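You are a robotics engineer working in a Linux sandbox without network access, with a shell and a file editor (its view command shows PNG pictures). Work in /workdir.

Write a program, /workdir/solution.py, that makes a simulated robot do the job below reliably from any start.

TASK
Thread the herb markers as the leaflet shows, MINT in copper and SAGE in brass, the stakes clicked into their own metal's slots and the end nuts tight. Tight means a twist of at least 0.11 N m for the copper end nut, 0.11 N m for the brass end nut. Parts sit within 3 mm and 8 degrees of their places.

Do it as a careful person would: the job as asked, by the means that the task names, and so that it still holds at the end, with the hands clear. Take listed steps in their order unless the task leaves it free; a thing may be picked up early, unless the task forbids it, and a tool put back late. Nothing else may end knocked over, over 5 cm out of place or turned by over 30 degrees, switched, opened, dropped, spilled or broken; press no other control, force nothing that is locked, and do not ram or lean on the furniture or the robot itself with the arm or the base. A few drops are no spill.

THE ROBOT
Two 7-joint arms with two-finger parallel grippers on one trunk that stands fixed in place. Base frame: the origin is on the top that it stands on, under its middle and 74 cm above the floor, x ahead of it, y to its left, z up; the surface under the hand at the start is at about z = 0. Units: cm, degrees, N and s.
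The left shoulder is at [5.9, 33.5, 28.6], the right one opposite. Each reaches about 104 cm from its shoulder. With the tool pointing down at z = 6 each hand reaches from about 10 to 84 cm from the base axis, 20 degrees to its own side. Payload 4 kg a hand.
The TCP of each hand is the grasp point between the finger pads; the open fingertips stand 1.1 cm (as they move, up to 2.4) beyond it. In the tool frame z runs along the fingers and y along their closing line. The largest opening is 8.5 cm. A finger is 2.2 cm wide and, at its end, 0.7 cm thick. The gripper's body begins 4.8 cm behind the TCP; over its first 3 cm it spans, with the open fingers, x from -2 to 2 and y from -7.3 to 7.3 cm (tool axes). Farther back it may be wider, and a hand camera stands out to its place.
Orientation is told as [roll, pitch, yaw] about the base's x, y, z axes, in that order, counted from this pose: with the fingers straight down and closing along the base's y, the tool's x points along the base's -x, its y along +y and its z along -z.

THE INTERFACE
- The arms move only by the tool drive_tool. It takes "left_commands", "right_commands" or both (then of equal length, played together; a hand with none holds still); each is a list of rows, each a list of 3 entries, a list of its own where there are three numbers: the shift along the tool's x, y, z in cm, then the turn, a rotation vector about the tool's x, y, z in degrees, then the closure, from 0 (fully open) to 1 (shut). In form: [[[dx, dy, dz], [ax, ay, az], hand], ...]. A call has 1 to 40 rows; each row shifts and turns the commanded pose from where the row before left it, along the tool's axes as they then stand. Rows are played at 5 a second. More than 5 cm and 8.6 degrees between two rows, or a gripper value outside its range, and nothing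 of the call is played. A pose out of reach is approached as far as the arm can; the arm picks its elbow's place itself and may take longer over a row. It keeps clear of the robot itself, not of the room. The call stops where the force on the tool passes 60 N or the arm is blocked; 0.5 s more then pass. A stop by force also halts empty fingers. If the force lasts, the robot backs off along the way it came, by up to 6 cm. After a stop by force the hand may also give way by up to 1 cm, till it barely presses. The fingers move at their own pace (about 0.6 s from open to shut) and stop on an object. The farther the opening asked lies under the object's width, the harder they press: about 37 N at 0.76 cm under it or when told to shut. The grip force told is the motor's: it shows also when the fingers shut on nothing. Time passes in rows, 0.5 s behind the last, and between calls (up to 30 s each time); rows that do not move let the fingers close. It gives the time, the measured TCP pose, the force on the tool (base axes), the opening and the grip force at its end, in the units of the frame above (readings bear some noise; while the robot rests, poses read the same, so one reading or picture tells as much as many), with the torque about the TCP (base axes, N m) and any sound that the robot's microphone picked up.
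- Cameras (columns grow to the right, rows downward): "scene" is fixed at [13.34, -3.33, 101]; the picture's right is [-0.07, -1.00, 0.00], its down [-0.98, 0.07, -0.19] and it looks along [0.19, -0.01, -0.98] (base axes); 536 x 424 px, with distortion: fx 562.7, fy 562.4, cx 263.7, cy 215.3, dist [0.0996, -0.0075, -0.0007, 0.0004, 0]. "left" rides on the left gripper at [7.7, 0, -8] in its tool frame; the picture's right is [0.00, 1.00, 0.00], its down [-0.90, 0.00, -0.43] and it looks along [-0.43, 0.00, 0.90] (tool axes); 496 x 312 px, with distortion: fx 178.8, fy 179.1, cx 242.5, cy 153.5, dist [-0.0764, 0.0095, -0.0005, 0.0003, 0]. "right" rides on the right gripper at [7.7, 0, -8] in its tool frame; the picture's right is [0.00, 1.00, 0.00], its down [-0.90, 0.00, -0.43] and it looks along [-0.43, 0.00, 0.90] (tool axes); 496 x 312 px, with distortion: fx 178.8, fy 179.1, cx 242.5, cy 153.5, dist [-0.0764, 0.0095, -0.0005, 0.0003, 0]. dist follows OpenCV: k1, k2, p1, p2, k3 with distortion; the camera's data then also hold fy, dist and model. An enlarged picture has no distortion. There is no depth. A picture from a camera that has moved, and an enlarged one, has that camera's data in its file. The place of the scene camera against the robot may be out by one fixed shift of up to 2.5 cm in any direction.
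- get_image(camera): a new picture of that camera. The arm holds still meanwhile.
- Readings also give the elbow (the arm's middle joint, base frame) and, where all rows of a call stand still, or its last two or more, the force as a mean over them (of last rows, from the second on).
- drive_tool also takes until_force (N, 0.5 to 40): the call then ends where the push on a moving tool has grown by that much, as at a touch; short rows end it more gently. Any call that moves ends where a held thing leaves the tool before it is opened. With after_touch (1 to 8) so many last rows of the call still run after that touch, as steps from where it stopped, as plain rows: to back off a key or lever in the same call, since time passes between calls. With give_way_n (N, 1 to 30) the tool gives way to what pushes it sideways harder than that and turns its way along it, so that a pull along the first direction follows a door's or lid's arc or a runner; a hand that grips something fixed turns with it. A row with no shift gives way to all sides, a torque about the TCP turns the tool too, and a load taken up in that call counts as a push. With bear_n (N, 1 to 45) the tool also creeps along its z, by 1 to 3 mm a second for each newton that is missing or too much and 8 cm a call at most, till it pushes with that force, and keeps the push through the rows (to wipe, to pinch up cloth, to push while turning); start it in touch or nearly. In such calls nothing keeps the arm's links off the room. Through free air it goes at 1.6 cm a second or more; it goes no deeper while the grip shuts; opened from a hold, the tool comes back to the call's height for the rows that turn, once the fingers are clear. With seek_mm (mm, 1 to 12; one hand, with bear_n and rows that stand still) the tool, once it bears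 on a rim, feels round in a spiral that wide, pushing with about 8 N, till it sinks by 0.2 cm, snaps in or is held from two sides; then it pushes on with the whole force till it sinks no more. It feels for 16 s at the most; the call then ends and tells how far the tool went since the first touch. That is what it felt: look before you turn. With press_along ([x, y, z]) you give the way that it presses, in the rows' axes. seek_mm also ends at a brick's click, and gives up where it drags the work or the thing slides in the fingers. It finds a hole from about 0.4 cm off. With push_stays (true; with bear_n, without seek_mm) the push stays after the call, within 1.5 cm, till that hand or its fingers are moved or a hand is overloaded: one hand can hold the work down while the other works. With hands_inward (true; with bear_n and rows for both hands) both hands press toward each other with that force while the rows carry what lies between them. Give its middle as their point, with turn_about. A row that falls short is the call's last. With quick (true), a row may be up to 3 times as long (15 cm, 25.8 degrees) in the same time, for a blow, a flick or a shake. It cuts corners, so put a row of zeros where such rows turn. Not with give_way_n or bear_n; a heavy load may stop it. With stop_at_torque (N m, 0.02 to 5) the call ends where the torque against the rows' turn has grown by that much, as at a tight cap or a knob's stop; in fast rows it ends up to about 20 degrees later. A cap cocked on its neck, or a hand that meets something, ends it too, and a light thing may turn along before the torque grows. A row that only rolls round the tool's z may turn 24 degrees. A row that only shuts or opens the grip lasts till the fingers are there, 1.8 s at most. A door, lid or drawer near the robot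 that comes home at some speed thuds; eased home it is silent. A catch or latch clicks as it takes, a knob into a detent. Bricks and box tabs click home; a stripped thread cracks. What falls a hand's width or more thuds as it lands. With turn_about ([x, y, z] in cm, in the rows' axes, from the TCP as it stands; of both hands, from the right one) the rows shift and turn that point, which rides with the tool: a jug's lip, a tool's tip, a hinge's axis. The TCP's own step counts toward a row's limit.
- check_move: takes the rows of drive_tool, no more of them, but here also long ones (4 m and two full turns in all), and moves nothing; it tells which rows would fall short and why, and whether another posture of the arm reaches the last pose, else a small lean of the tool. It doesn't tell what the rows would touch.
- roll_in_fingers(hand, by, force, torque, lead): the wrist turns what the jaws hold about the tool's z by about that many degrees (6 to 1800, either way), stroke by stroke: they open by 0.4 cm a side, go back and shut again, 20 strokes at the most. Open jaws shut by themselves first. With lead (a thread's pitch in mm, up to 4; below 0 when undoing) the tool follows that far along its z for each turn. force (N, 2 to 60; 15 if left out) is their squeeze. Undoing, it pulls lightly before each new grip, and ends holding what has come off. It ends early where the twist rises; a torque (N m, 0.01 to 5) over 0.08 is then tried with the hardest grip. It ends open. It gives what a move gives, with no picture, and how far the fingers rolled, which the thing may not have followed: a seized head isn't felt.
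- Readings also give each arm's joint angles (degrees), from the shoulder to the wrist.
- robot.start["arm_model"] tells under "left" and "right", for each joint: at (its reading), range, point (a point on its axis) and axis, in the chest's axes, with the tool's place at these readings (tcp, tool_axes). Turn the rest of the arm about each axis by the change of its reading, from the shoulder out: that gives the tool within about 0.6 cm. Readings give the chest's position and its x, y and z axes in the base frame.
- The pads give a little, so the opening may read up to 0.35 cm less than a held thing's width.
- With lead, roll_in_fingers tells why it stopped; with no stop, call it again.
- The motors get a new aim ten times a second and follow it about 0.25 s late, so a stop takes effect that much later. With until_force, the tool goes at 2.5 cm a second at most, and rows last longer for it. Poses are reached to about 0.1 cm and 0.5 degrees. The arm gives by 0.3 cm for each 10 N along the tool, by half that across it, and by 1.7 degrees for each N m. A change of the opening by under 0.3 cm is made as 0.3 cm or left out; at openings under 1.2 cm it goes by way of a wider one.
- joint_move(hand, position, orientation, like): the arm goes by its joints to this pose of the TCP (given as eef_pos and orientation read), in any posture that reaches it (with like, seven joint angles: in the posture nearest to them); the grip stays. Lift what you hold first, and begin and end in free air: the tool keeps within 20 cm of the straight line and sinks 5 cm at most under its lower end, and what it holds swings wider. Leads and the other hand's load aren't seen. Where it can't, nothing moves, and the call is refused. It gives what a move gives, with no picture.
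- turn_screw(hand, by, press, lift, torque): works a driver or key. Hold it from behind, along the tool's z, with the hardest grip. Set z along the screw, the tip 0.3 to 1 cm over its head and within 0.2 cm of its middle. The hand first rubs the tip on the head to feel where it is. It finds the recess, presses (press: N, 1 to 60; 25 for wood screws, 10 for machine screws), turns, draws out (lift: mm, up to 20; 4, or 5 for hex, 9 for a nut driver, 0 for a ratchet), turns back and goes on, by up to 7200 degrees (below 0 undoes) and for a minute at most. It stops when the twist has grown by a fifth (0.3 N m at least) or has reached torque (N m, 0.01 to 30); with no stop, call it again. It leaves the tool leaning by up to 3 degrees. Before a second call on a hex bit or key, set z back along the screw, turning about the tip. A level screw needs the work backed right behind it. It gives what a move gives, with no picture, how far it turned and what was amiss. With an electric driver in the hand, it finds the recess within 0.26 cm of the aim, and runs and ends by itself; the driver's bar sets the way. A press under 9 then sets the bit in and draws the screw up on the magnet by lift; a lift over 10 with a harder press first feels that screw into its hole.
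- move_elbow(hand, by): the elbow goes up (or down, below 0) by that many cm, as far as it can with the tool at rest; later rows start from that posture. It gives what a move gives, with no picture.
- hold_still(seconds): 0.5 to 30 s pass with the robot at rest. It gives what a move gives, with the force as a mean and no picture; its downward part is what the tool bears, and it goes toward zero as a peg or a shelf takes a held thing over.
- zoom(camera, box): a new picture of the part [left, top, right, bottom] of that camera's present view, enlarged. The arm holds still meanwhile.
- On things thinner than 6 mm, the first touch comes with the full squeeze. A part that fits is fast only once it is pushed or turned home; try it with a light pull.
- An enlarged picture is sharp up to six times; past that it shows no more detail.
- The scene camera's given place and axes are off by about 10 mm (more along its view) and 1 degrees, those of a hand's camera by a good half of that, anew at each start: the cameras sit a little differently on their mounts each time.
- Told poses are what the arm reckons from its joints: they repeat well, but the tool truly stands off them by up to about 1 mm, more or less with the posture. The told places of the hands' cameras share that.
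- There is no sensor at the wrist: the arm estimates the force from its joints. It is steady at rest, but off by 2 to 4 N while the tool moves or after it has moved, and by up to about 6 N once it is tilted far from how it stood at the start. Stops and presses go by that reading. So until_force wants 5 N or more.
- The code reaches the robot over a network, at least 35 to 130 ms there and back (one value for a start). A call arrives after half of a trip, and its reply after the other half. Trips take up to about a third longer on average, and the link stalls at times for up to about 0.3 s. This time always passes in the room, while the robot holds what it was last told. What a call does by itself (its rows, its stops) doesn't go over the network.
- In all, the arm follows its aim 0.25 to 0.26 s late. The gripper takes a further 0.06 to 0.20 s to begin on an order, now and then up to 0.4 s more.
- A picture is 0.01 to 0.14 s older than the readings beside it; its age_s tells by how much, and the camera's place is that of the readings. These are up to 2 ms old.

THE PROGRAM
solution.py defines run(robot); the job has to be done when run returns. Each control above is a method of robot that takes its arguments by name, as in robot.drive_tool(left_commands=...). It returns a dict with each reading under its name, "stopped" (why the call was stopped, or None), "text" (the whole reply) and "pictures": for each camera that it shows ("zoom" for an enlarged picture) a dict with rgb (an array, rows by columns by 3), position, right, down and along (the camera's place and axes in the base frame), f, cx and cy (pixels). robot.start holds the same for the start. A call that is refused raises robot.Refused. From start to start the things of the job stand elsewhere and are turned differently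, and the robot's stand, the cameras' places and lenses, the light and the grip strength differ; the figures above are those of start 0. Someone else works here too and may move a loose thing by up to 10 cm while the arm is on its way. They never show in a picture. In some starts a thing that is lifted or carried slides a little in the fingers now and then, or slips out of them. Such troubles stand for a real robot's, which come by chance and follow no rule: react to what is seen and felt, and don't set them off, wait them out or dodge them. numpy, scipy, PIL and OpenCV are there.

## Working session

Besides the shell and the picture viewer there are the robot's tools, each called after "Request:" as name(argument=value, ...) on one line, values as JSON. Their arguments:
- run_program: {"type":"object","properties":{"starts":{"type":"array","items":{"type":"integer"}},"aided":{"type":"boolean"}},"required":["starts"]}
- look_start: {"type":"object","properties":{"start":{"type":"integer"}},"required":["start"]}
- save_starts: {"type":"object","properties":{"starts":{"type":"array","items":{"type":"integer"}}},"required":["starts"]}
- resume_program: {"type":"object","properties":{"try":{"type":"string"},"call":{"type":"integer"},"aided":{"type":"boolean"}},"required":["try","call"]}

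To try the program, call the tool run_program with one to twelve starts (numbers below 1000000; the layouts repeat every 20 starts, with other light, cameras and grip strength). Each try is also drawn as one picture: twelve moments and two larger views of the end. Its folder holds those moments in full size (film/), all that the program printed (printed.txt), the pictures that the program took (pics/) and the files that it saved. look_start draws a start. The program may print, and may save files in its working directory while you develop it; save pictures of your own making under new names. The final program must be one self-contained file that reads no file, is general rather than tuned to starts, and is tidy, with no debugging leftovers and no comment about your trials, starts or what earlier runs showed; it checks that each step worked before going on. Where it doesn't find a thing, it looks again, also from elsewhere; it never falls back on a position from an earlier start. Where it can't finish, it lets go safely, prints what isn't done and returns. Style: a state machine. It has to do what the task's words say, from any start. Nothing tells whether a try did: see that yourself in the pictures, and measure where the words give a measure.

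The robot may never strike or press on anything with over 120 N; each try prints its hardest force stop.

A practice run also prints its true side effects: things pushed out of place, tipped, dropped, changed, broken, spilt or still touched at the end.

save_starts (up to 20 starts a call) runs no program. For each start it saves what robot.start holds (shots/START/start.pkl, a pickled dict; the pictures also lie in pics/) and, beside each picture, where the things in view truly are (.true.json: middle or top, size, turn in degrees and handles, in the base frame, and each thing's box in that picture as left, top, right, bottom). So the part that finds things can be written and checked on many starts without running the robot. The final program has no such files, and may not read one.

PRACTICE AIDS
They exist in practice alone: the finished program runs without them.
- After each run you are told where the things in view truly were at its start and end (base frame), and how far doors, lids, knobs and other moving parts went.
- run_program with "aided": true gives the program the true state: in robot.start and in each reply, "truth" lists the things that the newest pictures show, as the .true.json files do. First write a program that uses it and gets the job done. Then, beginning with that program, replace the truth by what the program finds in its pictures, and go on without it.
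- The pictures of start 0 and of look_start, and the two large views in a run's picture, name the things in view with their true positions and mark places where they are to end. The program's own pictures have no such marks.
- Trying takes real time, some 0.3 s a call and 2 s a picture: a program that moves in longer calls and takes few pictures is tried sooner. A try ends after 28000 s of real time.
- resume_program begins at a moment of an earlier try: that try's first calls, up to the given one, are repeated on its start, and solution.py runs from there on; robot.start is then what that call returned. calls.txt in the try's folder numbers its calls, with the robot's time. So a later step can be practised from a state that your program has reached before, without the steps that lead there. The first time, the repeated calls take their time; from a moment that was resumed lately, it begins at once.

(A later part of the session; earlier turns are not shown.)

```bash
cd /workdir && cat dev/f_rig.py dev/g_shapes.py
```

```text
# ---------------------------------------------------------------- moving and looking

class Setback(Exception):
    """A step did not work; it may be tried again."""


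class Refusal(Setback):
    """The robot would not carry out a call."""


SWIVELS = np.arange(-50.0, 81.0, 10.0)
NO_LOAD = np.zeros((0, 4))


class Rig:
    """The robot with its last readings, the poses it was told to hold and the things around it."""

    def __init__(self, robot):
        self.robot, self.state = robot, robot.start
        chest = pose(np.array(self.state["chest axes"]).T, self.state["chest position"])
        self.arms = {h: Arm(self.state["arm_model"][h], chest) for h in HANDS}
        self.eyes = {h: Eye(inverse(self.tool(h)) @ camera_pose(self.state["pictures"][h])) for h in HANDS}
        self.aims = {h: self.tool(h) for h in HANDS}
        self.closures = dict.fromkeys(HANDS, 0.0)
        self.loads = dict.fromkeys(HANDS, NO_LOAD)
        self.things, self.screens, self.sounds = {}, [], ""
        self.lenses = {h: self.view(h, self.state["pictures"][h]) for h in HANDS}

    def call(self, name, **arguments):
        try:
            self.state = {**self.state, **getattr(self.robot, name)(**arguments)}
        except self.robot.Refused as refusal:
            raise Refusal(f"{name} was refused: {refusal}") from refusal
        self.sounds += "".join(line for line in self.state["text"].splitlines() if line.startswith("heard"))
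        return self.state

    def tool(self, hand):
        turned = Rotation.from_euler("xyz", self.state[f"{hand}_orientation"], degrees=True)
        return pose(turned.as_matrix() @ DOWN, self.state[f"{hand}_eef_pos"])

    def joints(self, hand):
        return np.array(self.state[f"{hand}_joint angles"], float)

    def gap(self, hand):
        return float(self.state[f"{hand}_finger_gap"])

    def force(self, hand):
        return np.array(self.state[f"{hand}_wrist_force"], float)

    # --- what is in the way

    def robot_blocks(self, hand, with_load=False):
        """The trunk, both arms' feet and the other arm."""
        other = OTHER[hand]
        arm, tool = self.arms[other], self.tool(other)
        elbow, wrist, _ = (a[0] for a in arm.forward(self.joints(other)))
        feet = [Block.capsule(a.shoulder * (1, 1, 0), a.shoulder, 5.5) for a in self.arms.values()]
        limbs = [Block.capsule(arm.shoulder, elbow, 6), Block.capsule(elbow, wrist, 6)]
        load = [Block(pose(place=ball[:3]), (0, 0, 0), ball[3]) for ball in self.loads[other]]
        return TRUNK + feet + limbs + [block.moved(tool) for block in hand_blocks(self.gap(other)) + load * with_load]

    def blocks(self, but=()):
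        return [block for name, blocks in self.things.items() if name not in but for block in blocks]

    def hand_room(self, hand, tools, gap=None, but=(), load=None):
        """The least clearance of the hand and its load at each of the tool poses."""
        balls = hand_balls(self.gap(hand) if gap is None else gap)
        balls = place_balls(tools, np.vstack([balls, self.loads[hand] if load is None else load]))
        return np.minimum(clearance(balls, self.blocks(but)), clearance(balls, self.robot_blocks(hand, True)) - 0.3)

    def arm_room(self, hand, joints):
        return clearance(arm_balls(self.arms[hand], joints), self.blocks() + self.robot_blocks(hand))

    def posture(self, hand, tools):
        """The best joint angles for the first of the poses that serve for all of them, and their cost."""
        arm = self.arms[hand]
        options = np.stack([arm.postures(tool, SWIVELS) for tool in tools])
        slack = arm.slack(options).min(axis=0)
        room = self.arm_room(hand, options.reshape(-1, 7)).reshape(len(tools), -1).min(axis=0)
        jumps = np.abs(options - options[0]).max(axis=(0, 2))
        lift, twist = options[..., 1].min(axis=0), options[..., 5].min(axis=0)
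        fit = (slack >= (10, 6, 10, 2.5, 10, 5, 10)).all(axis=1) & (room > 1) & (jumps < 100) & (twist > 12)
        cost = (np.maximum(1 - slack / (30, 20, 30, 10, 30, 20, 40), 0) ** 2).sum(axis=1) * 3
        cost += ((SWIVELS - 25) / 50) ** 2 + np.maximum(1 - room / 6, 0)
        cost += np.maximum(1 - lift / 15, 0) + np.maximum(1 - twist / 35, 0)
        cost += np.abs(options[0] - self.joints(hand)).max(axis=1) / 300
        best = int(np.argmin(np.where(fit, cost, np.inf)))
        return (options[0, best], float(cost[best])) if fit[best] else (None, np.inf)

    # --- moves

    def settle(self, hand, aim):
        """Keeps the commanded pose unless the tool has ended elsewhere."""
        tool = self.tool(hand)
        near = np.linalg.norm(tool[:3, 3] - aim[:3, 3]) < 0.1 and turn_between(tool, aim) < 0.45
        self.aims[hand] = aim if near else tool

    def drive(self, hand, rows, **options):
        self.call("drive_tool", **{f"{hand}_commands": rows}, **options)

    def rest_rows(self, hand, count):
        return [[[0.0] * 3, [0.0] * 3, self.closures[hand]]] * count

    def glide(self, hand, goal, step=2.5, **options):
        """A straight move; tells whether it got there."""
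        start = self.aims[hand]
        shift = goal[:3, 3] - start[:3, 3]
        twist = Rotation.from_matrix(start[:3, :3].T @ goal[:3, :3]).as_rotvec()
        count = int(np.clip(np.ceil(max(np.linalg.norm(shift) / step, np.degrees(np.linalg.norm(twist)) / 6)), 1, 40))
        axes = start[:3, :3] @ Rotation.from_rotvec(np.outer(np.arange(count) / count, twist)).as_matrix()
        self.drive(hand, [[(shift @ a / count).tolist(), np.degrees(twist / count).tolist(), self.closures[hand]]
                          for a in axes], **options)
        self.settle(hand, goal)
        tool = self.tool(hand)
        return not self.state["stopped"] and np.linalg.norm(tool[:3, 3] - goal[:3, 3]) < 0.4

    def go(self, hand, goal, step=2.5):
        """A straight move through free air."""
        if not self.glide(hand, goal, step) and (self.state["stopped"] or not self.glide(hand, goal, step)):
            raise Setback(f"the {hand} hand did not get to its goal ({self.state['stopped'] or 'out of reach'})")

    def grip(self, hand, gap):
        self.closures[hand] = float(np.clip(1 - gap / OPEN, 0, 1))
        self.drive(hand, self.rest_rows(hand, 1))
        return self.gap(hand)

    def path_is_free(self, hand, start, end):
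        """Whether the arm can turn its joints evenly from one posture to another."""
        path = np.linspace(start, end, 8 + int(np.abs(end - start).max() / 2))
        tools = self.arms[hand].forward(path)[2]
        room = np.minimum(self.hand_room(hand, tools), self.arm_room(hand, path))
        places = tools[:, :3, 3]
        from_ends = np.minimum(np.linalg.norm(places - places[0], axis=1) + 2 * room[0],
                               np.linalg.norm(places - places[-1], axis=1) + 2 * room[-1])
        return bool((room >= np.minimum(from_ends / 2 - 0.3, 2.5)).all())

    def route(self, hand, goal, posture):
        """Postures to pass through, ending with the given one."""
        start, here = self.joints(hand), self.tool(hand)
        if self.path_is_free(hand, start, posture):
            return [posture]
        arm, stops = self.arms[hand], []
        middle = arm.forward((start + posture) / 2)[2][0]
        for height, frame in itertools.product((22, 30, 38), (goal, here, middle)):
            raised = shifted(frame, Z * max(height - frame[2, 3], 3))
            stops.append(self.posture(hand, [raised])[0])
        for yaw in (0, 90, -90, 180):
            stops.append(self.posture(hand, [pose(downward(yaw), (32, 17 * arm.side, 34))])[0])
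        stops = [stop for stop in stops if stop is not None]
        firsts = [stop for stop in stops if self.path_is_free(hand, start, stop)]
        lasts = [stop for stop in stops if self.path_is_free(hand, stop, posture)]
        pairs = sorted(itertools.product(firsts, lasts), key=lambda pair: 20 * (pair[0] is not pair[1]) + sum(
            np.abs(a - b).max() for a, b in zip((start, *pair), (*pair, posture))))
        for first, last in pairs:
            if first is last:
                return [first, posture]
            if self.path_is_free(hand, first, last):
                return [first, last, posture]
        raise Setback(f"there is no free way for the {hand} arm")

    def turn_joints(self, hand, start, end, goal=None):
        """Turns the joints evenly, in stages so short that the robot has no cause to choose another way."""
        tools = self.arms[hand].forward(np.linspace(start, end, 21))[2]
        goal, places = tools[-1] if goal is None else goal, tools[:, :3, 3]
        stray = np.linalg.norm(places - np.linspace(places[0], places[-1], 21), axis=1).max()
        if stray < 14 and min(places[0, 2], places[-1, 2]) - places[:, 2].min() < 3.5:
            angles = Rotation.from_matrix(goal[:3, :3] @ DOWN).as_euler("xyz", degrees=True)
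            try:
                self.call("joint_move", hand=hand, position=goal[:3, 3].tolist(), orientation=angles.tolist(),
                          like=end.tolist())
            except Refusal:
                if np.abs(end - start).max() < 15:
                    raise
            else:
                self.settle(hand, goal)
                if self.state["stopped"]:
                    raise Setback(f"the {hand} arm was stopped: {self.state['stopped']}")
                return
        self.turn_joints(hand, start, (start + end) / 2)
        self.turn_joints(hand, (start + end) / 2, end, goal)

    def travel(self, hand, goal, posture=None):
        """Takes the tool to a pose, round whatever is in the way."""
        posture = self.posture(hand, [goal])[0] if posture is None else posture
        if posture is None:
            raise Setback(f"the {hand} arm cannot reach its goal")
        for stop in self.route(hand, goal, posture):
            self.turn_joints(hand, self.joints(hand), stop, goal if stop is posture else None)

    def park(self, hand):
        """Takes a hand to its own side, out of the other's way."""
        place = (40, 40 * self.arms[hand].side, 32)
        if np.linalg.norm(self.tool(hand)[:3, 3] - place) > 3:
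            goals = [pose(downward(yaw), place) for yaw in range(0, 360, 30)]
            self.travel(hand, min(goals, key=lambda goal: self.posture(hand, [goal])[1]))

    def choose(self, hand, options):
        """Of options given as a cost and tool poses, the cheapest that the arm reaches: its poses and a posture."""
        best = (np.inf, None, None)
        for cost, tools in sorted(options, key=lambda option: option[0]):
            if cost >= best[0]:
                break
            posture, strain = self.posture(hand, tools)
            best = min(best, (cost + strain, tools, posture), key=lambda row: row[0])
        if best[1] is None:
            raise Setback(f"the {hand} arm finds no pose for its next move")
        return best[1:]

    # --- pictures

    def view(self, hand, picture):
        tool = self.tool(hand)
        fingers = [screen.moved(tool) for screen in hand_screens(self.gap(hand))]
        return View(picture, self.eyes[hand], tool, fingers + self.robot_blocks(hand) + self.screens)

    def look_round(self, hand):
        return self.view(hand, self.call("get_image", camera=hand)["pictures"][hand])

    def look(self, hand, points, spare=0.0):
        """An enlarged picture that takes in the points with so many cm to spare."""
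        lens, points = self.lenses[hand], np.atleast_2d(points)
        local = carry(inverse(self.tool(hand) @ lens.eye.mount @ lens.eye.error), points)
        at = np.clip(lens.pixels(local), 0, lens.size)
        extent = np.ptp(at, axis=0) + 2 * spare * lens.focal[0] / max(np.linalg.norm(local, axis=1).min(), 1.0)
        size = lens.size * np.clip((extent / lens.size).max(), 1 / 6, 1)
        corner = np.clip((at.min(axis=0) + at.max(axis=0) - size) / 2, 0, lens.size - size)
        box = [int(round(v)) for v in (*corner, *(corner + size))]
        return self.view(hand, self.call("zoom", camera=hand, box=box)["pictures"]["zoom"])

    @staticmethod
    def viewpoint(target, distance, yaw, lean=0.0, aside=0.0):
        """The tool pose from which the camera sees a target clear of the fingers."""
        rotation = downward(yaw, lean)
        return pose(rotation, np.asarray(target) - rotation @ (CAMERA + distance * unit((-0.2, 0, 1)) + aside * Y))

    def take_vantage(self, hand, target, distance, lean=0.0, asides=(0,), shunned=()):
        """Goes where the camera sees a target, unlike the shunned poses; gives the poses that are so far aside."""
        self.park(OTHER[hand])
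        options, around = [], target + 1.2 * grid((-1, 1), (-1, 1), (0, 0.7))
        for yaw, more in itertools.product(range(0, 360, 45), (0, 15, -15, 30, -30)):
            tools = [self.viewpoint(target, distance, yaw, lean + more, aside) for aside in asides]
            if self.hand_room(hand, tools).min() > 2:
                hidden = np.mean([np.any([screen.hides(carry(tool, CAMERA), around)
                                          for screen in self.screens + self.robot_blocks(hand)], axis=0) for tool in tools])
                repeats = sum(turn_between(tools[0], tool) < 60 for tool in shunned)
                options.append((abs(more) / 30 + 6 * hidden + 2 * repeats, tools))
        tools, posture = self.choose(hand, options)
        self.travel(hand, tools[0], posture)
        return tools


# ---------------------------------------------------------------- the things of the kit

WORDS = {"copper": "MINT", "brass": "SAGE"}
JIG_TOP, SLOT_OFFSET = 7.4, 4.5
BLADE, COLLAR, ROD_TIP = 6.2, 1.2, 10.4


def jig_shape():
    """The top of the jig; x runs along the slots."""
    edges = [rectangle(7.985, 3.18, step=0.53)]
    for side, half in itertools.product((1, -1), ((1.977, 1.576), (0.77, 0.2))):
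        edges.append(rectangle(*half, middle=(side * SLOT_OFFSET, 0), step=0.23))
    return Shape(edges)


def stake_shape():
    """From the collar's underside, z runs up the rod and x across the blade."""
    width, thick = 0.69, 0.11
    out, end = turn(Y, np.linspace(90, 270, 11)) @ Z, (width - BLADE) * Z
    edges = [ring(0.89, COLLAR - 0.12, (1, 0), (0.7, 0.7)), ring(0.78, COLLAR, (0, 1))]
    for face in (Y, -Y):
        edges += [crease(width * side + thick * face - 0.1 * Z, width * side + thick * face + end, face, side, 0.37)
                  for side in (X, -X)]
        edges.append(np.hstack([end + thick * face + width * out, np.cross(Y, out), np.tile(face, (len(out), 1)), out]))
    collar, arc = [(0.6, 0), (0.78, 0), (0.86, 0.03), (0.89, 0.13), (0.89, 0.45)], np.radians([0, 25, 50, 75, 89])
    skins = [lathe(collar + [(0.89, 0.75), (0.89, COLLAR - 0.12)]),
             lathe([(0.24, z) for z in np.linspace(COLLAR + 0.5, ROD_TIP - 0.5, 18)]),
             lathe(np.column_stack([0.25 * np.cos(arc), ROD_TIP - 0.25 + 0.25 * np.sin(arc)]), 8),
             np.array([np.hstack([end + y * Y + width * out, out]) for y in np.linspace(-0.07, 0.07, 8)])]
    return Shape(edges, skins, [Block.between((-0.6, -0.6, 0.08), (0.6, 0.6, 1.0))])


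def cube_shape(holes):
    edges = [ring(0.31, side * 0.9, (0, side), count=12) for side in holes]
    for a, b in itertools.combinations(np.vstack([np.eye(3), -np.eye(3)]), 2):
        if a @ b == 0:
            along = 0.8 * np.cross(a, b)
            edges.append(crease(0.88 * (a + b) - along, 0.88 * (a + b) + along, a, b, 0.22))
    return Shape(edges)


def glass_shape():
    heights = np.linspace(-1, 1, 7)
    edges = [edge for side in (1, -1) for edge in (ring(0.715, side * 0.62, (0, side), (0.87, 0.5 * side), 24),
                                                   ring(0.3, side * 0.62, (0, side), count=14))]
    return Shape(edges, [lathe(np.column_stack([0.925 - 0.16 * heights ** 2, 0.62 * heights]))])


def nut_shape():
    arc = np.radians(np.linspace(20, 88, 7))
    skins = [lathe([(0.83, z) for z in np.linspace(-0.89, 0.25, 7)]),
             lathe(np.column_stack([0.8 * np.cos(arc), 0.24 + 0.67 * np.sin(arc)]))]
    return Shape([ring(0.83, -0.89, (0, -1), (1, 0), 24), ring(0.83, 0.25, (1, 0), (0.6, 0.8), 24)], skins,
                 [Block.between((-0.55, -0.55, -0.8), (0.55, 0.55, 0.55))])


JIG, STAKE, GLASS, NUT = jig_shape(), stake_shape(), glass_shape(), nut_shape()
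CUBE, PLAIN_CUBE = cube_shape((1, -1)), cube_shape(())
```

Request:
run_program(starts=[0,3,4,6], aided=true)

```text
start 0: the simulator could not run this start; take another

start 3: the simulator could not run this start; take another

start 4: the program ran to its end; ended at 1362 s after 539 calls; force stops 0; side effects: marker end2 is still touched; pressed on window with the arm or base; picture: runs/019_start4/film.png
truly, at the start (base frame, cm): threading jig middle [29.8, -10.8, 3.7], turned 164.0 degrees; round glass bead middle [16.1, -23.7, 0.6], turned 12.0 degrees; teal letter bead middle [37.1, 6.6, 0.9], turned -100.0 degrees; pink letter bead middle [26.9, 10.7, 1.7], turned -98.0 degrees; yellow letter bead middle [37.4, 17.9, 0.9], turned 31.0 degrees; red letter bead middle [26.9, 16.4, 1.7], turned -109.0 degrees; round glass bead middle [23.8, -34.5, 1.4], turned -112.0 degrees; blue letter bead middle [21.2, 10.5, 1.7], turned -6.0 degrees; orange letter bead middle [16.9, 11.1, 1.3], turned 49.0 degrees; purple letter bead middle [17.2, 19.2, 1.4], turned -139.0 degrees; copper marker stake middle [28.3, -25.2, 2.8], turned -90.0 degrees; copper end nut middle [34.3, -41.2, 1.7], turned -32.0 degrees; brass marker stake middle [28.3, -30.7, 2.8], turned -90.0 degrees; brass end nut middle [43.0, -34.7, 0.8], turned -145.0 degrees; leaflet middle [52.0, -6.1, 13.3], turned -91.0 degrees; teal t-shirt middle [33.0, -53.7, 3.2], its own corners (two of the hem, then the upper outer ends) [[33.4, -61.6, 0.1], [32.6, -54.4, 0.1], [42.8, -48.8, 0.1], [25.3, -59.2, 0.1]], the middle of its top edge [35.2, -45.3, 0.5], 20% lying open
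truly, at the end (base frame, cm): threading jig middle [30.3, -12.1, 3.7], turned 173.0 degrees; round glass bead middle [34.8, -12.7, 9.2], turned 116.0 degrees; teal letter bead middle [34.8, -12.7, 10.7], turned -96.0 degrees; pink letter bead middle [34.7, -12.7, 12.5], turned -96.0 degrees; yellow letter bead middle [34.7, -12.6, 14.3], turned -6.0 degrees; red letter bead middle [34.7, -12.7, 16.1], turned -96.0 degrees; round glass bead middle [25.7, -11.6, 9.2], turned -81.0 degrees; blue letter bead middle [25.9, -11.6, 10.7], turned -5.0 degrees; green letter bead middle [25.8, -11.7, 12.5], turned -5.0 degrees; orange letter bead middle [25.9, -11.6, 14.3], turned -6.0 degrees; purple letter bead middle [25.8, -11.6, 16.1], turned -95.0 degrees; copper marker stake middle [34.7, -12.7, 9.5], turned -7.0 degrees; copper end nut middle [34.7, -12.7, 17.9], turned 174.0 degrees; brass marker stake middle [25.8, -11.6, 9.5], turned -7.0 degrees; brass end nut middle [44.7, -37.3, 9.1], turned -170.0 degrees; teal t-shirt middle [33.0, -53.7, 3.2], its own corners (two of the hem, then the upper outer ends) [[33.4, -61.6, 0.1], [32.6, -54.4, 0.1], [42.8, -48.8, 0.1], [25.3, -59.2, 0.1]], the middle of its top edge [35.2, -45.3, 0.5], 20% lying open
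SET_DOWN: the right hand did not get to its goal (stopped in row 2 (right hand): the arm was blocked; the commanded pose is now the measured one)
SET_DOWN: the right hand did not get to its goal (stopped in row 2 (right hand): the arm was blocked; the commanded pose is now the measured one)
SET_DOWN: the right arm was stopped: stopped (right hand): the arm was blocked (hand on something outside); the commanded pose is now the measured one
SET_DOWN: the right arm was stopped: stopped (right hand): the arm was blocked (hand on something outside); the commanded pose is now the measured one
SET_DOWN: the right arm was stopped: stopped (right hand): the arm was blocked (hand on something outside); the commanded pose is now the measured one
SET_DOWN: the right arm was stopped: stopped (right hand): the arm was blocked (hand on something outside); the commanded pose is now the measured one
SET_DOWN: the right arm was stopped: stopped (right hand): the arm was blocked (hand on something outside); the commanded pose is now the measured one
SET_DOWN: the right arm was stopped: stopped (right hand): the arm was blocked (hand on something outside); the commanded pose is now the measured one
SET_DOWN: the right arm was stopped: stopped (right hand): the arm was blocked (hand on something outside); the commanded pose is now the measured one
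SET_DOWN: the right arm was stopped: stopped (right hand): the arm was blocked (hand on something outside); the commanded pose is now the measured one
SET_DOWN: the right arm was stopped: stopped (right hand): the arm was blocked (hand on something outside); the commanded pose is now the measured one
SET_DOWN: the right arm was stopped: stopped (right hand): the arm was blocked (hand on something outside); the commanded pose is now the measured one
WITHDRAW: the right arm was stopped: stopped (right hand): the arm was blocked (hand on something outside); the commanded pose is now the measured one
WITHDRAW: the right arm was stopped: stopped (right hand): the arm was blocked (hand on something outside); the commanded pose is now the measured one
WITHDRAW: the right arm was stopped: stopped (right hand): the arm was blocked (hand on something outside); the commanded pose is now the measured one
WITHDRAW: the right arm was stopped: stopped (right hand): the arm was blocked (hand on something outside); the commanded pose is now the measured one
Not done: brass end nut on the brass stake

start 6: the program ran to its end; ended at 920 s after 195 calls; force stops 0; side effects: none; picture: runs/019_start6/film.png
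truly, at the start (base frame, cm): threading jig middle [35.1, -7.4, 3.7], turned -97.0 degrees; round glass bead middle [34.7, -39.4, 1.4], turned -30.0 degrees; teal letter bead middle [31.4, 26.1, 1.7], turned -124.0 degrees; pink letter bead middle [21.7, 14.7, 0.9], turned 72.0 degrees; yellow letter bead middle [42.9, 10.8, 0.9], turned -80.0 degrees; red letter bead middle [31.4, 5.5, 0.9], turned -33.0 degrees; round glass bead middle [20.1, -25.3, 0.9], turned 77.0 degrees; blue letter bead middle [25.3, 6.3, 0.9], turned -170.0 degrees; green letter bead middle [34.6, 31.0, 0.9], turned -56.0 degrees; orange letter bead middle [24.2, 28.6, 1.7], turned 155.0 degrees; purple letter bead middle [25.7, 13.9, 1.7], turned 1.0 degrees; copper marker stake middle [33.0, -23.5, 2.8], turned -90.0 degrees; copper end nut middle [30.0, -32.4, 1.7], turned -75.0 degrees; brass marker stake middle [33.0, -29.0, 2.8], turned -90.0 degrees; brass end nut middle [42.1, -39.9, 1.7], turned -104.0 degrees; leaflet middle [56.1, 0.9, 13.3], turned -91.0 degrees
truly, at the end (base frame, cm): threading jig middle [35.1, -7.4, 3.7], turned -97.0 degrees; round glass bead middle [34.7, -39.4, 1.4], turned -30.0 degrees; teal letter bead middle [31.4, 26.1, 1.7], turned -124.0 degrees; pink letter bead middle [21.7, 14.7, 0.9], turned 72.0 degrees; yellow letter bead middle [42.9, 10.8, 0.9], turned -80.0 degrees; red letter bead middle [31.4, 5.5, 0.9], turned -33.0 degrees; round glass bead middle [20.1, -25.3, 0.9], turned 77.0 degrees; blue letter bead middle [25.3, 6.3, 0.9], turned -170.0 degrees; green letter bead middle [34.6, 31.0, 0.9], turned -56.0 degrees; orange letter bead middle [24.2, 28.6, 1.7], turned 155.0 degrees; purple letter bead middle [25.7, 13.9, 1.7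], turned 1.0 degrees; copper marker stake middle [33.0, -23.5, 2.8], turned -90.0 degrees; copper end nut middle [30.0, -32.4, 1.7], turned -75.0 degrees; brass marker stake middle [33.0, -29.0, 2.8], turned -90.0 degrees; brass end nut middle [42.1, -39.9, 1.7], turned -104.0 degrees; purple cloth middle [46.8, 43.3, 1.6], its own corners [[43.3, 54.5, 0.1], [37.9, 41.1, 1.3], [44.1, 27.6, 2.2], [57.8, 45.7, 0.1]], 37% lying open
CALIBRATE: the views of the jig do not agree
CALIBRATE: the views of the jig do not agree
CALIBRATE: the views of the jig do not agree
CALIBRATE: the views of the jig do not agree
CALIBRATE: the views of the jig do not agree
CALIBRATE: the views of the jig do not agree
CALIBRATE: the views of the jig do not agree
CALIBRATE: the views of the jig do not agree
CALIBRATE: the views of the jig do not agree
CALIBRATE: the views of the jig do not agree
CALIBRATE: the views of the jig do not agree
CALIBRATE: the views of the jig do not agree
Not done: copper stake in its slot
Not done: brass stake in its slot
Not done: glass bead on the copper stake
Not done: glass bead on the brass stake
Not done: E bead on the brass stake
Not done: T bead on the copper stake
Not done: G bead on the brass stake
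Not done: N bead on the copper stake
Not done: A bead on the brass stake
Not done: I bead on the copper stake
Not done: S bead on the brass stake
Not done: M bead on the copper stake
Not done: copper end nut on the copper stake
Not done: brass end nut on the brass stake
```

```bash
cd /workdir; ls runs/ | tail; ls runs/019*; cat /tmp/t24_*.txt; grep -n "^==\|SETBACK" runs/019_start4/trace.txt | awk '{printf "%s ", $2 "@" $4 $5; if (NR%6==0) print ""}' | head -40; head -60 runs/019_start6/trace.txt | cut -c1-220
```

```text
015_start3
016_start3
017_start0
017_start3
017_start4
018_start3
019_start0
019_start3
019_start4
019_start6
runs/019_start0:
pics
printed.txt
solution.py
trace.txt

runs/019_start3:
pics
printed.txt
solution.py
trace.txt

runs/019_start4:
calls.txt
film
film.png
log.pkl
pics
printed.txt
solution.py
trace.txt

runs/019_start6:
calls.txt
film
film.png
log.pkl
pics
printed.txt
solution.py
trace.txt
20.376072342433627 [0, 0, 0, 0, 0, 0, 0, 0] [0, 0, 0, 0, 0, 0, 0, 0]
SURVEY@#0t=0 CALIBRATE@#12t=95 CALIBRATE@#24t=170 NEXT_STEP@#37t=215 FIND_STAKE@#37t=215 PICK_STAKE@#41t=250 
HAND_OVER@#48t=262 INSERT@#59t=293 PRESS@#69t=322 CHECK@#73t=328 NEXT_STEP@#76t=330 FIND_STAKE@#76t=330 
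PICK_STAKE@#81t=342 HAND_OVER@#88t=362 INSERT@#99t=392 PRESS@#109t=421 CHECK@#113t=427 NEXT_STEP@#116t=429 
FIND_PART@#116t=429 FIND_PART@#120t=440 FIND_PART@#124t=445 FIND_PART@#129t=455 PICK_PART@#129t=455 SET_DOWN@#138t=476 
FIND_PART@#145t=490 FIND_PART@#151t=507 PICK_PART@#151t=507 THREAD@#160t=529 CHECK@#169t=546 NEXT_STEP@#172t=547 
FIND_PART@#172t=547 FIND_PART@#176t=554 FIND_PART@#181t=567 PICK_PART@#181t=567 SET_DOWN@#189t=588 FIND_PART@#195t=598 
FIND_PART@#200t=604 PICK_PART@#200t=604 THREAD@#208t=617 CHECK@#217t=634 NEXT_STEP@#220t=635 FIND_PART@#220t=635 
FIND_PART@#225t=648 PICK_PART@#225t=648 THREAD@#233t=662 CHECK@#242t=680 NEXT_STEP@#245t=681 FIND_PART@#245t=681 
FIND_PART@#250t=688 PICK_PART@#250t=688 THREAD@#258t=710 CHECK@#267t=727 NEXT_STEP@#270t=729 FIND_PART@#270t=729 
PICK_PART@#270t=729 SET_DOWN@#278t=742 FIND_PART@#284t=752 FIND_PART@#288t=756 PICK_PART@#288t=756 THREAD@#296t=768 
CHECK@#305t=784 NEXT_STEP@#308t=786 FIND_PART@#308t=786 FIND_PART@#312t=793 PICK_PART@#312t=793 THREAD@#320t=804 
CHECK@#329t=821 NEXT_STEP@#332t=822 FIND_PART@#332t=822 FIND_PART@#336t=829 PICK_PART@#336t=829 THREAD@#345t=856 
CHECK@#354t=873 NEXT_STEP@#357t=875 FIND_PART@#357t=875 FIND_PART@#361t=881 PICK_PART@#361t=881 SET_DOWN@#369t=896 
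FIND_PART@#375t=906 FIND_PART@#379t=911 PICK_PART@#379t=911 THREAD@#387t=926 CHECK@#396t=941 NEXT_STEP@#399t=943 
FIND_PART@#399t=943 FIND_PART@#404t=952 PICK_PART@#404t=952 SET_DOWN@#412t=968 FIND_PART@#418t=978 FIND_PART@#422t=988 
PICK_PART@#422t=988 THREAD@#430t=999 CHECK@#439t=1014 NEXT_STEP@#442t=1015 FIND_PART@#442t=1015 FIND_PART@#446t=1024 
PICK_PART@#446t=1024 THREAD@#454t=1035 CHECK@#463t=1050 NEXT_STEP@#466t=1051 FIND_PART@#466t=1051 FIND_PART@#471t=1064 
PICK_PART@#471t=1064 THREAD@#479t=1077 START_NUT@#486t=1104 CHECK@#489t=1115 TIGHTEN@#492t=1117 CHECK@#501t=1294 
NEXT_STEP@#504t=1295 FIND_PART@#504t=1295 FIND_PART@#508t=1304 PICK_PART@#508t=1304 SET_DOWN@#516t=1322 SETBACK@righthand 
RECOVER@#520t=1331 SET_DOWN@#521t=1332 SETBACK@righthand RECOVER@#524t=1335 SET_DOWN@#525t=1336 SETBACK@rightarm 
RECOVER@#526t=1339 SET_DOWN@#526t=1339 SETBACK@rightarm RECOVER@#527t=1341 SET_DOWN@#527t=1341 SETBACK@rightarm 
RECOVER@#528t=1343 SET_DOWN@#528t=1343 SETBACK@rightarm RECOVER@#529t=1345 SET_DOWN@#529t=1345 SETBACK@rightarm 
RECOVER@#530t=1346 SET_DOWN@#530t=1346 SETBACK@rightarm RECOVER@#531t=1348 SET_DOWN@#531t=1348 SETBACK@rightarm 
RECOVER@#532t=1350 SET_DOWN@#532t=1350 SETBACK@rightarm RECOVER@#533t=1352 SET_DOWN@#533t=1352 SETBACK@rightarm 
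RECOVER@#534t=1354 SET_DOWN@#534t=1354 SETBACK@rightarm RECOVER@#535t=1355 WITHDRAW@#535t=1355 SETBACK@rightarm 
RECOVER@#536t=1357 WITHDRAW@#536t=1357 SETBACK@rightarm RECOVER@#537t=1359 WITHDRAW@#537t=1359 SETBACK@rightarm 
RECOVER@#538t=1361 WITHDRAW@#538t=1361 SETBACK@rightarm == SURVEY after #0 t=0 : copper stake in its slot
  #1 t=9 joint_move right  -> [ 40.06 -39.97  31.95] z[ 0. -0. -1.] yaw -150 gap 8.53 F[0.9 0.7 0.7] 
  #2 t=12 joint_move left  -> [35.77 22.99 35.65] z[-0.19  0.   -0.98] yaw -0 gap 8.53 F[ 0.9 -0.9  0.1] 
  #3 zoom left
  #4 get_image left
  #5 t=45 joint_move left  -> [40.03 40.05 31.98] z[-0. -0. -1.] yaw 60 gap 8.53 F[ 0.1 -1.4  0.8] 
  #6 t=52 joint_move right  -> [ 35.78 -23.03  35.69] z[-0.19 -0.   -0.98] yaw -0 gap 8.53 F[ 0.5  0.1 -1.1] 
  #7 zoom right
  #8 get_image right
  #9 t=87 joint_move right  -> [ 39.99 -40.03  32.03] z[-0. -0. -1.] yaw -60 gap 8.53 F[ 1.7 -0.5 -0.1] 
  #10 t=92 joint_move left  -> [36.8  -0.05 35.68] z[-0.19  0.   -0.98] yaw 0 gap 8.53 F[ 0.   0.5 -0.3] 
  #11 zoom left
  #12 get_image left
    find_fixtures: jig [36.3  -7.42  7.4 ] z[ 0. -0.  1.] head 82.3 boards ['[31.74 18.01  0.8 ] z[-0. -0.  1.] head 0.0', '[ 34.08 -30.06   0.8 ] z[-0. -0.  1.] head -0.3'] leaflet [63.3   0.68  8.25]
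  cpu 200.6
== CALIBRATE after #12 t=92 : copper stake in its slot
  #13 t=124 joint_move left  -> [ 36.05 -15.4   19.01] z[ 0.  0. -1.] yaw -30 gap 8.53 F[-0.7  0.4  0.8] 
  #14 zoom left
  #15 t=139 joint_move left  -> [ 40.48 -14.18  18.98] z[-0.  0. -1.] yaw -120 gap 8.53 F[-1.1 -0.8  0.3] 
  #16 zoom left
  #17 t=142 joint_move left  -> [28.25 -9.57 16.3 ] z[ 0.41  0.11 -0.91] yaw -165 gap 8.53 F[-2.  -1.   0.4] 
  #18 zoom left
  #19 t=147 joint_move left  -> [36.52  0.5  19.03] z[-0. -0. -1.] yaw 150 gap 8.53 F[-1.1 -1.4  0.7] 
  #20 zoom left
  #21 t=153 joint_move left  -> [42.94 -5.21 19.64] z[ 0.09 -0.33 -0.94] yaw -75 gap 8.53 F[-2.   0.8  1.4] 
  #22 zoom left
  #23 t=166 joint_move left  -> [43.61 -5.5  17.  ] z[-0.33 -0.09 -0.94] yaw 15 gap 8.53 F[ 0.5  0.7 -0.2] 
  #24 zoom left
    settle_eye: [35.11 -7.42  7.4 ] z[0. 0. 1.] head 82.8 share 0.82 eye [ 0.04  0.45 -0.46  0.58 -0.32 -0.44]
  cpu 4.0
== CALIBRATE after #24 t=166 : copper stake in its slot
  #25 t=176 joint_move left  -> [39.94 40.01 32.02] z[-0. -0. -1.] yaw 60 gap 8.53 F[-0.6  1.   0.2] 
  #26 t=180 joint_move right  -> [ 30.95 -14.19  19.  ] z[ 0. -0. -1.] yaw -60 gap 8.53 F[ 0.7 -1.1  0.8] 
  #27 zoom right
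  #28 t=185 joint_move right  -> [ 35.31 -15.35  18.96] z[-0. -0. -1.] yaw -150 gap 8.53 F[ 1.6 -0.6  0.4] 
  #29 zoom right
  #30 t=192 joint_move right  -> [27.05 -5.28 16.29] z[ 0.41 -0.11 -0.91] yaw 165 gap 8.53 F[ 1.2 -1.9  1.1] 
  #31 zoom right
  #32 t=195 joint_move right  -> [39.29 -0.59 19.05] z[ 0.  0. -1.] yaw 120 gap 8.53 F[-0.8 -0.3  1.8] 
  #33 zoom right
  #34 t=203 joint_move right  -> [42.  -8.8 19.6] z[-0.08 -0.33 -0.94] yaw -105 gap 8.53 F[2.  1.1 1.6] 
  #35 zoom right
  #36 t=210 joint_move right  -> [42.37 -9.35 17.01] z[-0.33  0.09 -0.94] yaw -15 gap 8.53 F[ 0.1 -0.4  0.9] 
  #37 zoom right
    settle_eye: [35.02 -7.42  7.4 ] z[0. 0. 1.] head 82.9 share 0.09 eye [-0.04 -0.58 -0.16  1.03 -0.08 -0.61]
  #38 t=216 joint_move right  -> [40.92 -7.42 35.66] z[-0.19  0.   -0.98] yaw -0 gap 8.53 F[ 1.1 -1.3  0.6] 
  #39 zoom right
    track_jig: moved 1.1787906036257971 share 0.92 [36.24 -7.33  7.4 ] z[-0.  0.  1.] head 82.4
  SETBACK the views of the jig do not agree
  cpu 4.4
== RECOVER after #39 t=216 : copper stake in its slot
== CALIBRATE after #39 t=216 : copper stake in its slot
  #40 t=220 joint_move right  -> [ 34.63 -15.17  19.02] z[-0. -0. -1.] yaw -40 gap 8.53 F[1.1 1.  2.8] 
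  #41 zoom right
  #42 t=226 joint_move right  -> [ 39.15 -14.75  19.01] z[-0. -0. -1.] yaw -130 gap 8.53 F[0.4 0.6 1.6] 
  #43 zoom right
  #44 t=233 joint_move right  -> [27.96 -8.05 16.37] z[ 0.42  0.04 -0.9 ] yaw -175 gap 8.53 F[ 0.3 -1.1  1.2] 
  #45 zoom right
  #46 t=237 joint_move right  -> [37.83  0.46 19.02] z[-0. -0. -1.] yaw 140 gap 8.53 F[-0.6  0.9  1. ] 
  #47 zoom right
```

View /workdir/runs/019_start4/film.png

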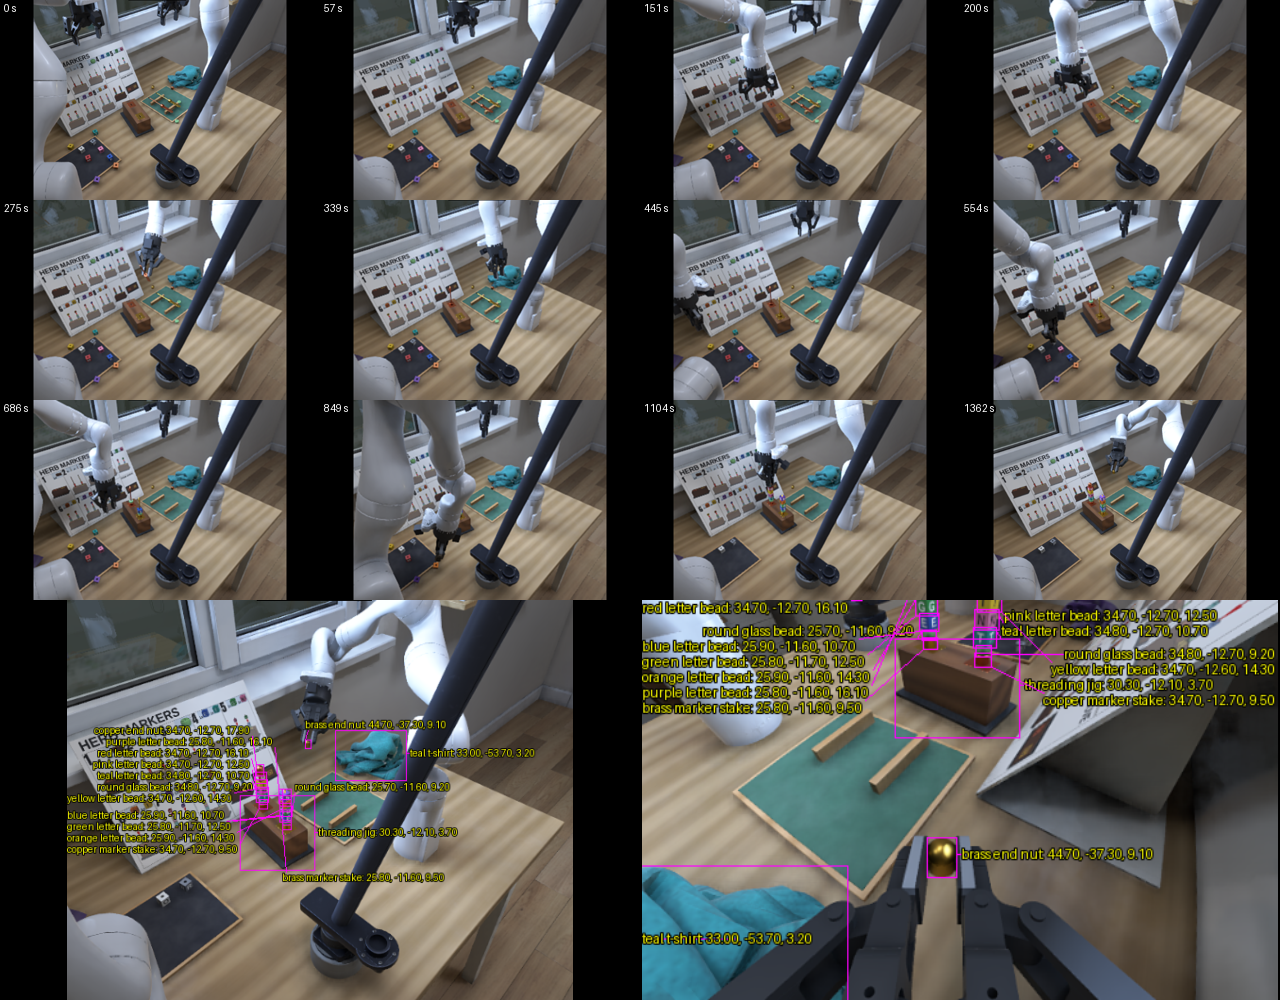

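```bash
cd /workdir && for s in 0 3; do echo == $s; cat runs/019_start$s/printed.txt | tail -5; tail -8 runs/019_start$s/trace.txt | cut -c1-200; ls -la --time-style=full-iso runs/019_start$s | tail -3; done; grep -h "cpu" runs/019_start4/trace.txt | tr '\n' ' '; ls -la --time-style=full-iso runs/019_start4 runs/019_start6 | grep "trace\|log\|solution"; cat /tmp/t24_0.txt /tmp/t24_1.txt; free -m; ps aux --sort=-%cpu | head -5; head -22 dev/a_geom.py; python3 -c "
import numpy; numpy.show_config()" | grep -i -A3 "blas" | head -20; env | grep -i thread; nproc
```

```text
== 0
  #5 t=6 joint_move left  -> [39.98 40.   32.  ] z[-0. -0. -1.] yaw 60 gap 8.5 F[0.2 2.3 0.5] 
  #6 t=8 joint_move right  -> [ 35.79 -22.93  35.69] z[-0.19  0.   -0.98] yaw -0 gap 8.5 F[-0.8 -0.1  0.2] 
  #7 zoom right
  #8 get_image right
  #9 t=10 joint_move right  -> [ 39.94 -40.03  32.02] z[-0. -0. -1.] yaw -60 gap 8.5 F[-0.8  1.8 -0.3] 
  #10 t=15 joint_move left  -> [36.8  -0.   35.63] z[-0.19  0.   -0.98] yaw 0 gap 8.5 F[ 2.2  2.9 -0.3] 
  #11 zoom left
  #12 get_image left
-rw-r--r--  1 agent agent      0 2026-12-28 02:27:19.811351794 +0000 printed.txt
-rw-r--r--  1 agent agent 118253 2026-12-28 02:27:19.424943658 +0000 solution.py
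-rw-r--r--  1 agent agent    774 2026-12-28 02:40:37.128601026 +0000 trace.txt
== 3
  #2 t=4 joint_move left  -> [35.8  23.01 35.66] z[-0.19 -0.   -0.98] yaw 0 gap 8.52 F[-0.4 -0.2  0.6] 
  #3 zoom left
  #4 get_image left
  #5 t=6 joint_move left  -> [39.97 40.02 32.  ] z[-0. -0. -1.] yaw 60 gap 8.52 F[0.1 1.1 0.5] 
  #6 t=8 joint_move right  -> [ 35.78 -23.    35.68] z[-0.19  0.   -0.98] yaw -0 gap 8.52 F[ 0.   0.3 -0.6] 
  #7 zoom right
  #8 get_image right
  #9 t=10 joint_move right  -> [ 39.95 -40.07  31.99] z[-0.  0. -1.] yaw -60 gap 8.52 F[0.6 0.5 0.4] 
-rw-r--r--  1 agent agent      0 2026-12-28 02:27:19.976567404 +0000 printed.txt
-rw-r--r--  1 agent agent 118253 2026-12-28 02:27:19.629916674 +0000 solution.py
-rw-r--r--  1 agent agent    637 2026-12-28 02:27:29.596567810 +0000 trace.txt
  cpu 201.3   cpu 4.1   cpu 35.1   cpu 3.4   cpu 4.5   cpu 3.2   cpu 7.7   cpu 3.5   cpu 3.8 -rw-r--r--  1 agent agent 78580569 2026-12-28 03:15:19.316688850 +0000 log.pkl
-rw-r--r--  1 agent agent   118253 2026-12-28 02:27:19.594945529 +0000 solution.py
-rw-r--r--  1 agent agent    80427 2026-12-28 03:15:19.260688847 +0000 trace.txt
-rw-r--r--  1 agent agent 44871655 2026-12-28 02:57:36.060644003 +0000 log.pkl
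-rw-r--r--  1 agent agent   118253 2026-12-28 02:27:19.498204140 +0000 solution.py
-rw-r--r--  1 agent agent    17316 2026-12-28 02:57:36.044644003 +0000 trace.txt
20.376072342433627 [0, 0, 0, 0, 0, 0, 0, 0] [0, 0, 0, 0, 0, 0, 0, 0]
               total        used        free      shared  buff/cache   available
Mem:            3984         354        3576          13         273        3629
Swap:              0           0           0
USER       PID %CPU %MEM    VSZ   RSS TTY      STAT START   TIME COMMAND
root        51  3.2  0.0      0     0 ?        S    Dec27   8:44 [kswapd0]
root         1  0.4  0.3  66076 13564 ?        S<Ll Dec27   1:08 /process_api --firecracker-init --addr 0.0.0.0:2024 --max-ws-buffer-size 32768 --block-local-connections --log-vsock-port 5002 --control-vsock-port 5001 --listen-vsock-port 2024 --tcp-readiness-only --auth-required
root      5060  0.2  0.0      0     0 ?        I    02:47   0:03 [kdamond.0]
"""Threads the herb markers: MINT on the copper stake, SAGE on the brass one.

Lengths are in cm, angles in degrees and forces in N. Poses are 4 x 4 matrices.
"""
import collections
import enum
import itertools

import cv2
import numpy as np
from scipy import ndimage, optimize
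from scipy.spatial.transform import Rotation

X, Y, Z = np.eye(3)
HANDS = ("left", "right")
OTHER = {"left": "right", "right": "left"}


# ---------------------------------------------------------------- geometry

def unit(v):
    v = np.asarray(v, float)
    "blas": {
      "name": "scipy-openblas",
      "found": true,
      "version": "0.3.30",
      "detection method": "pkgconfig",
      "openblas configuration": "OpenBLAS 0.3.30  USE64BITINT DYNAMIC_ARCH NO_AFFINITY Haswell MAX_THREADS=64",
      "pc file directory": "/project/.openblas"
    },
    "lapack": {
      "name": "scipy-openblas",
      "found": true,
      "version": "0.3.30",
      "detection method": "pkgconfig",
      "openblas configuration": "OpenBLAS 0.3.30  USE64BITINT DYNAMIC_ARCH NO_AFFINITY Haswell MAX_THREADS=64",
      "pc file directory": "/project/.openblas"
    }
2
numpy/__config__.py:155: UserWarning: Install `pyyaml` for better output
  warnings.warn("Install `pyyaml` for better output", stacklevel=1)
```

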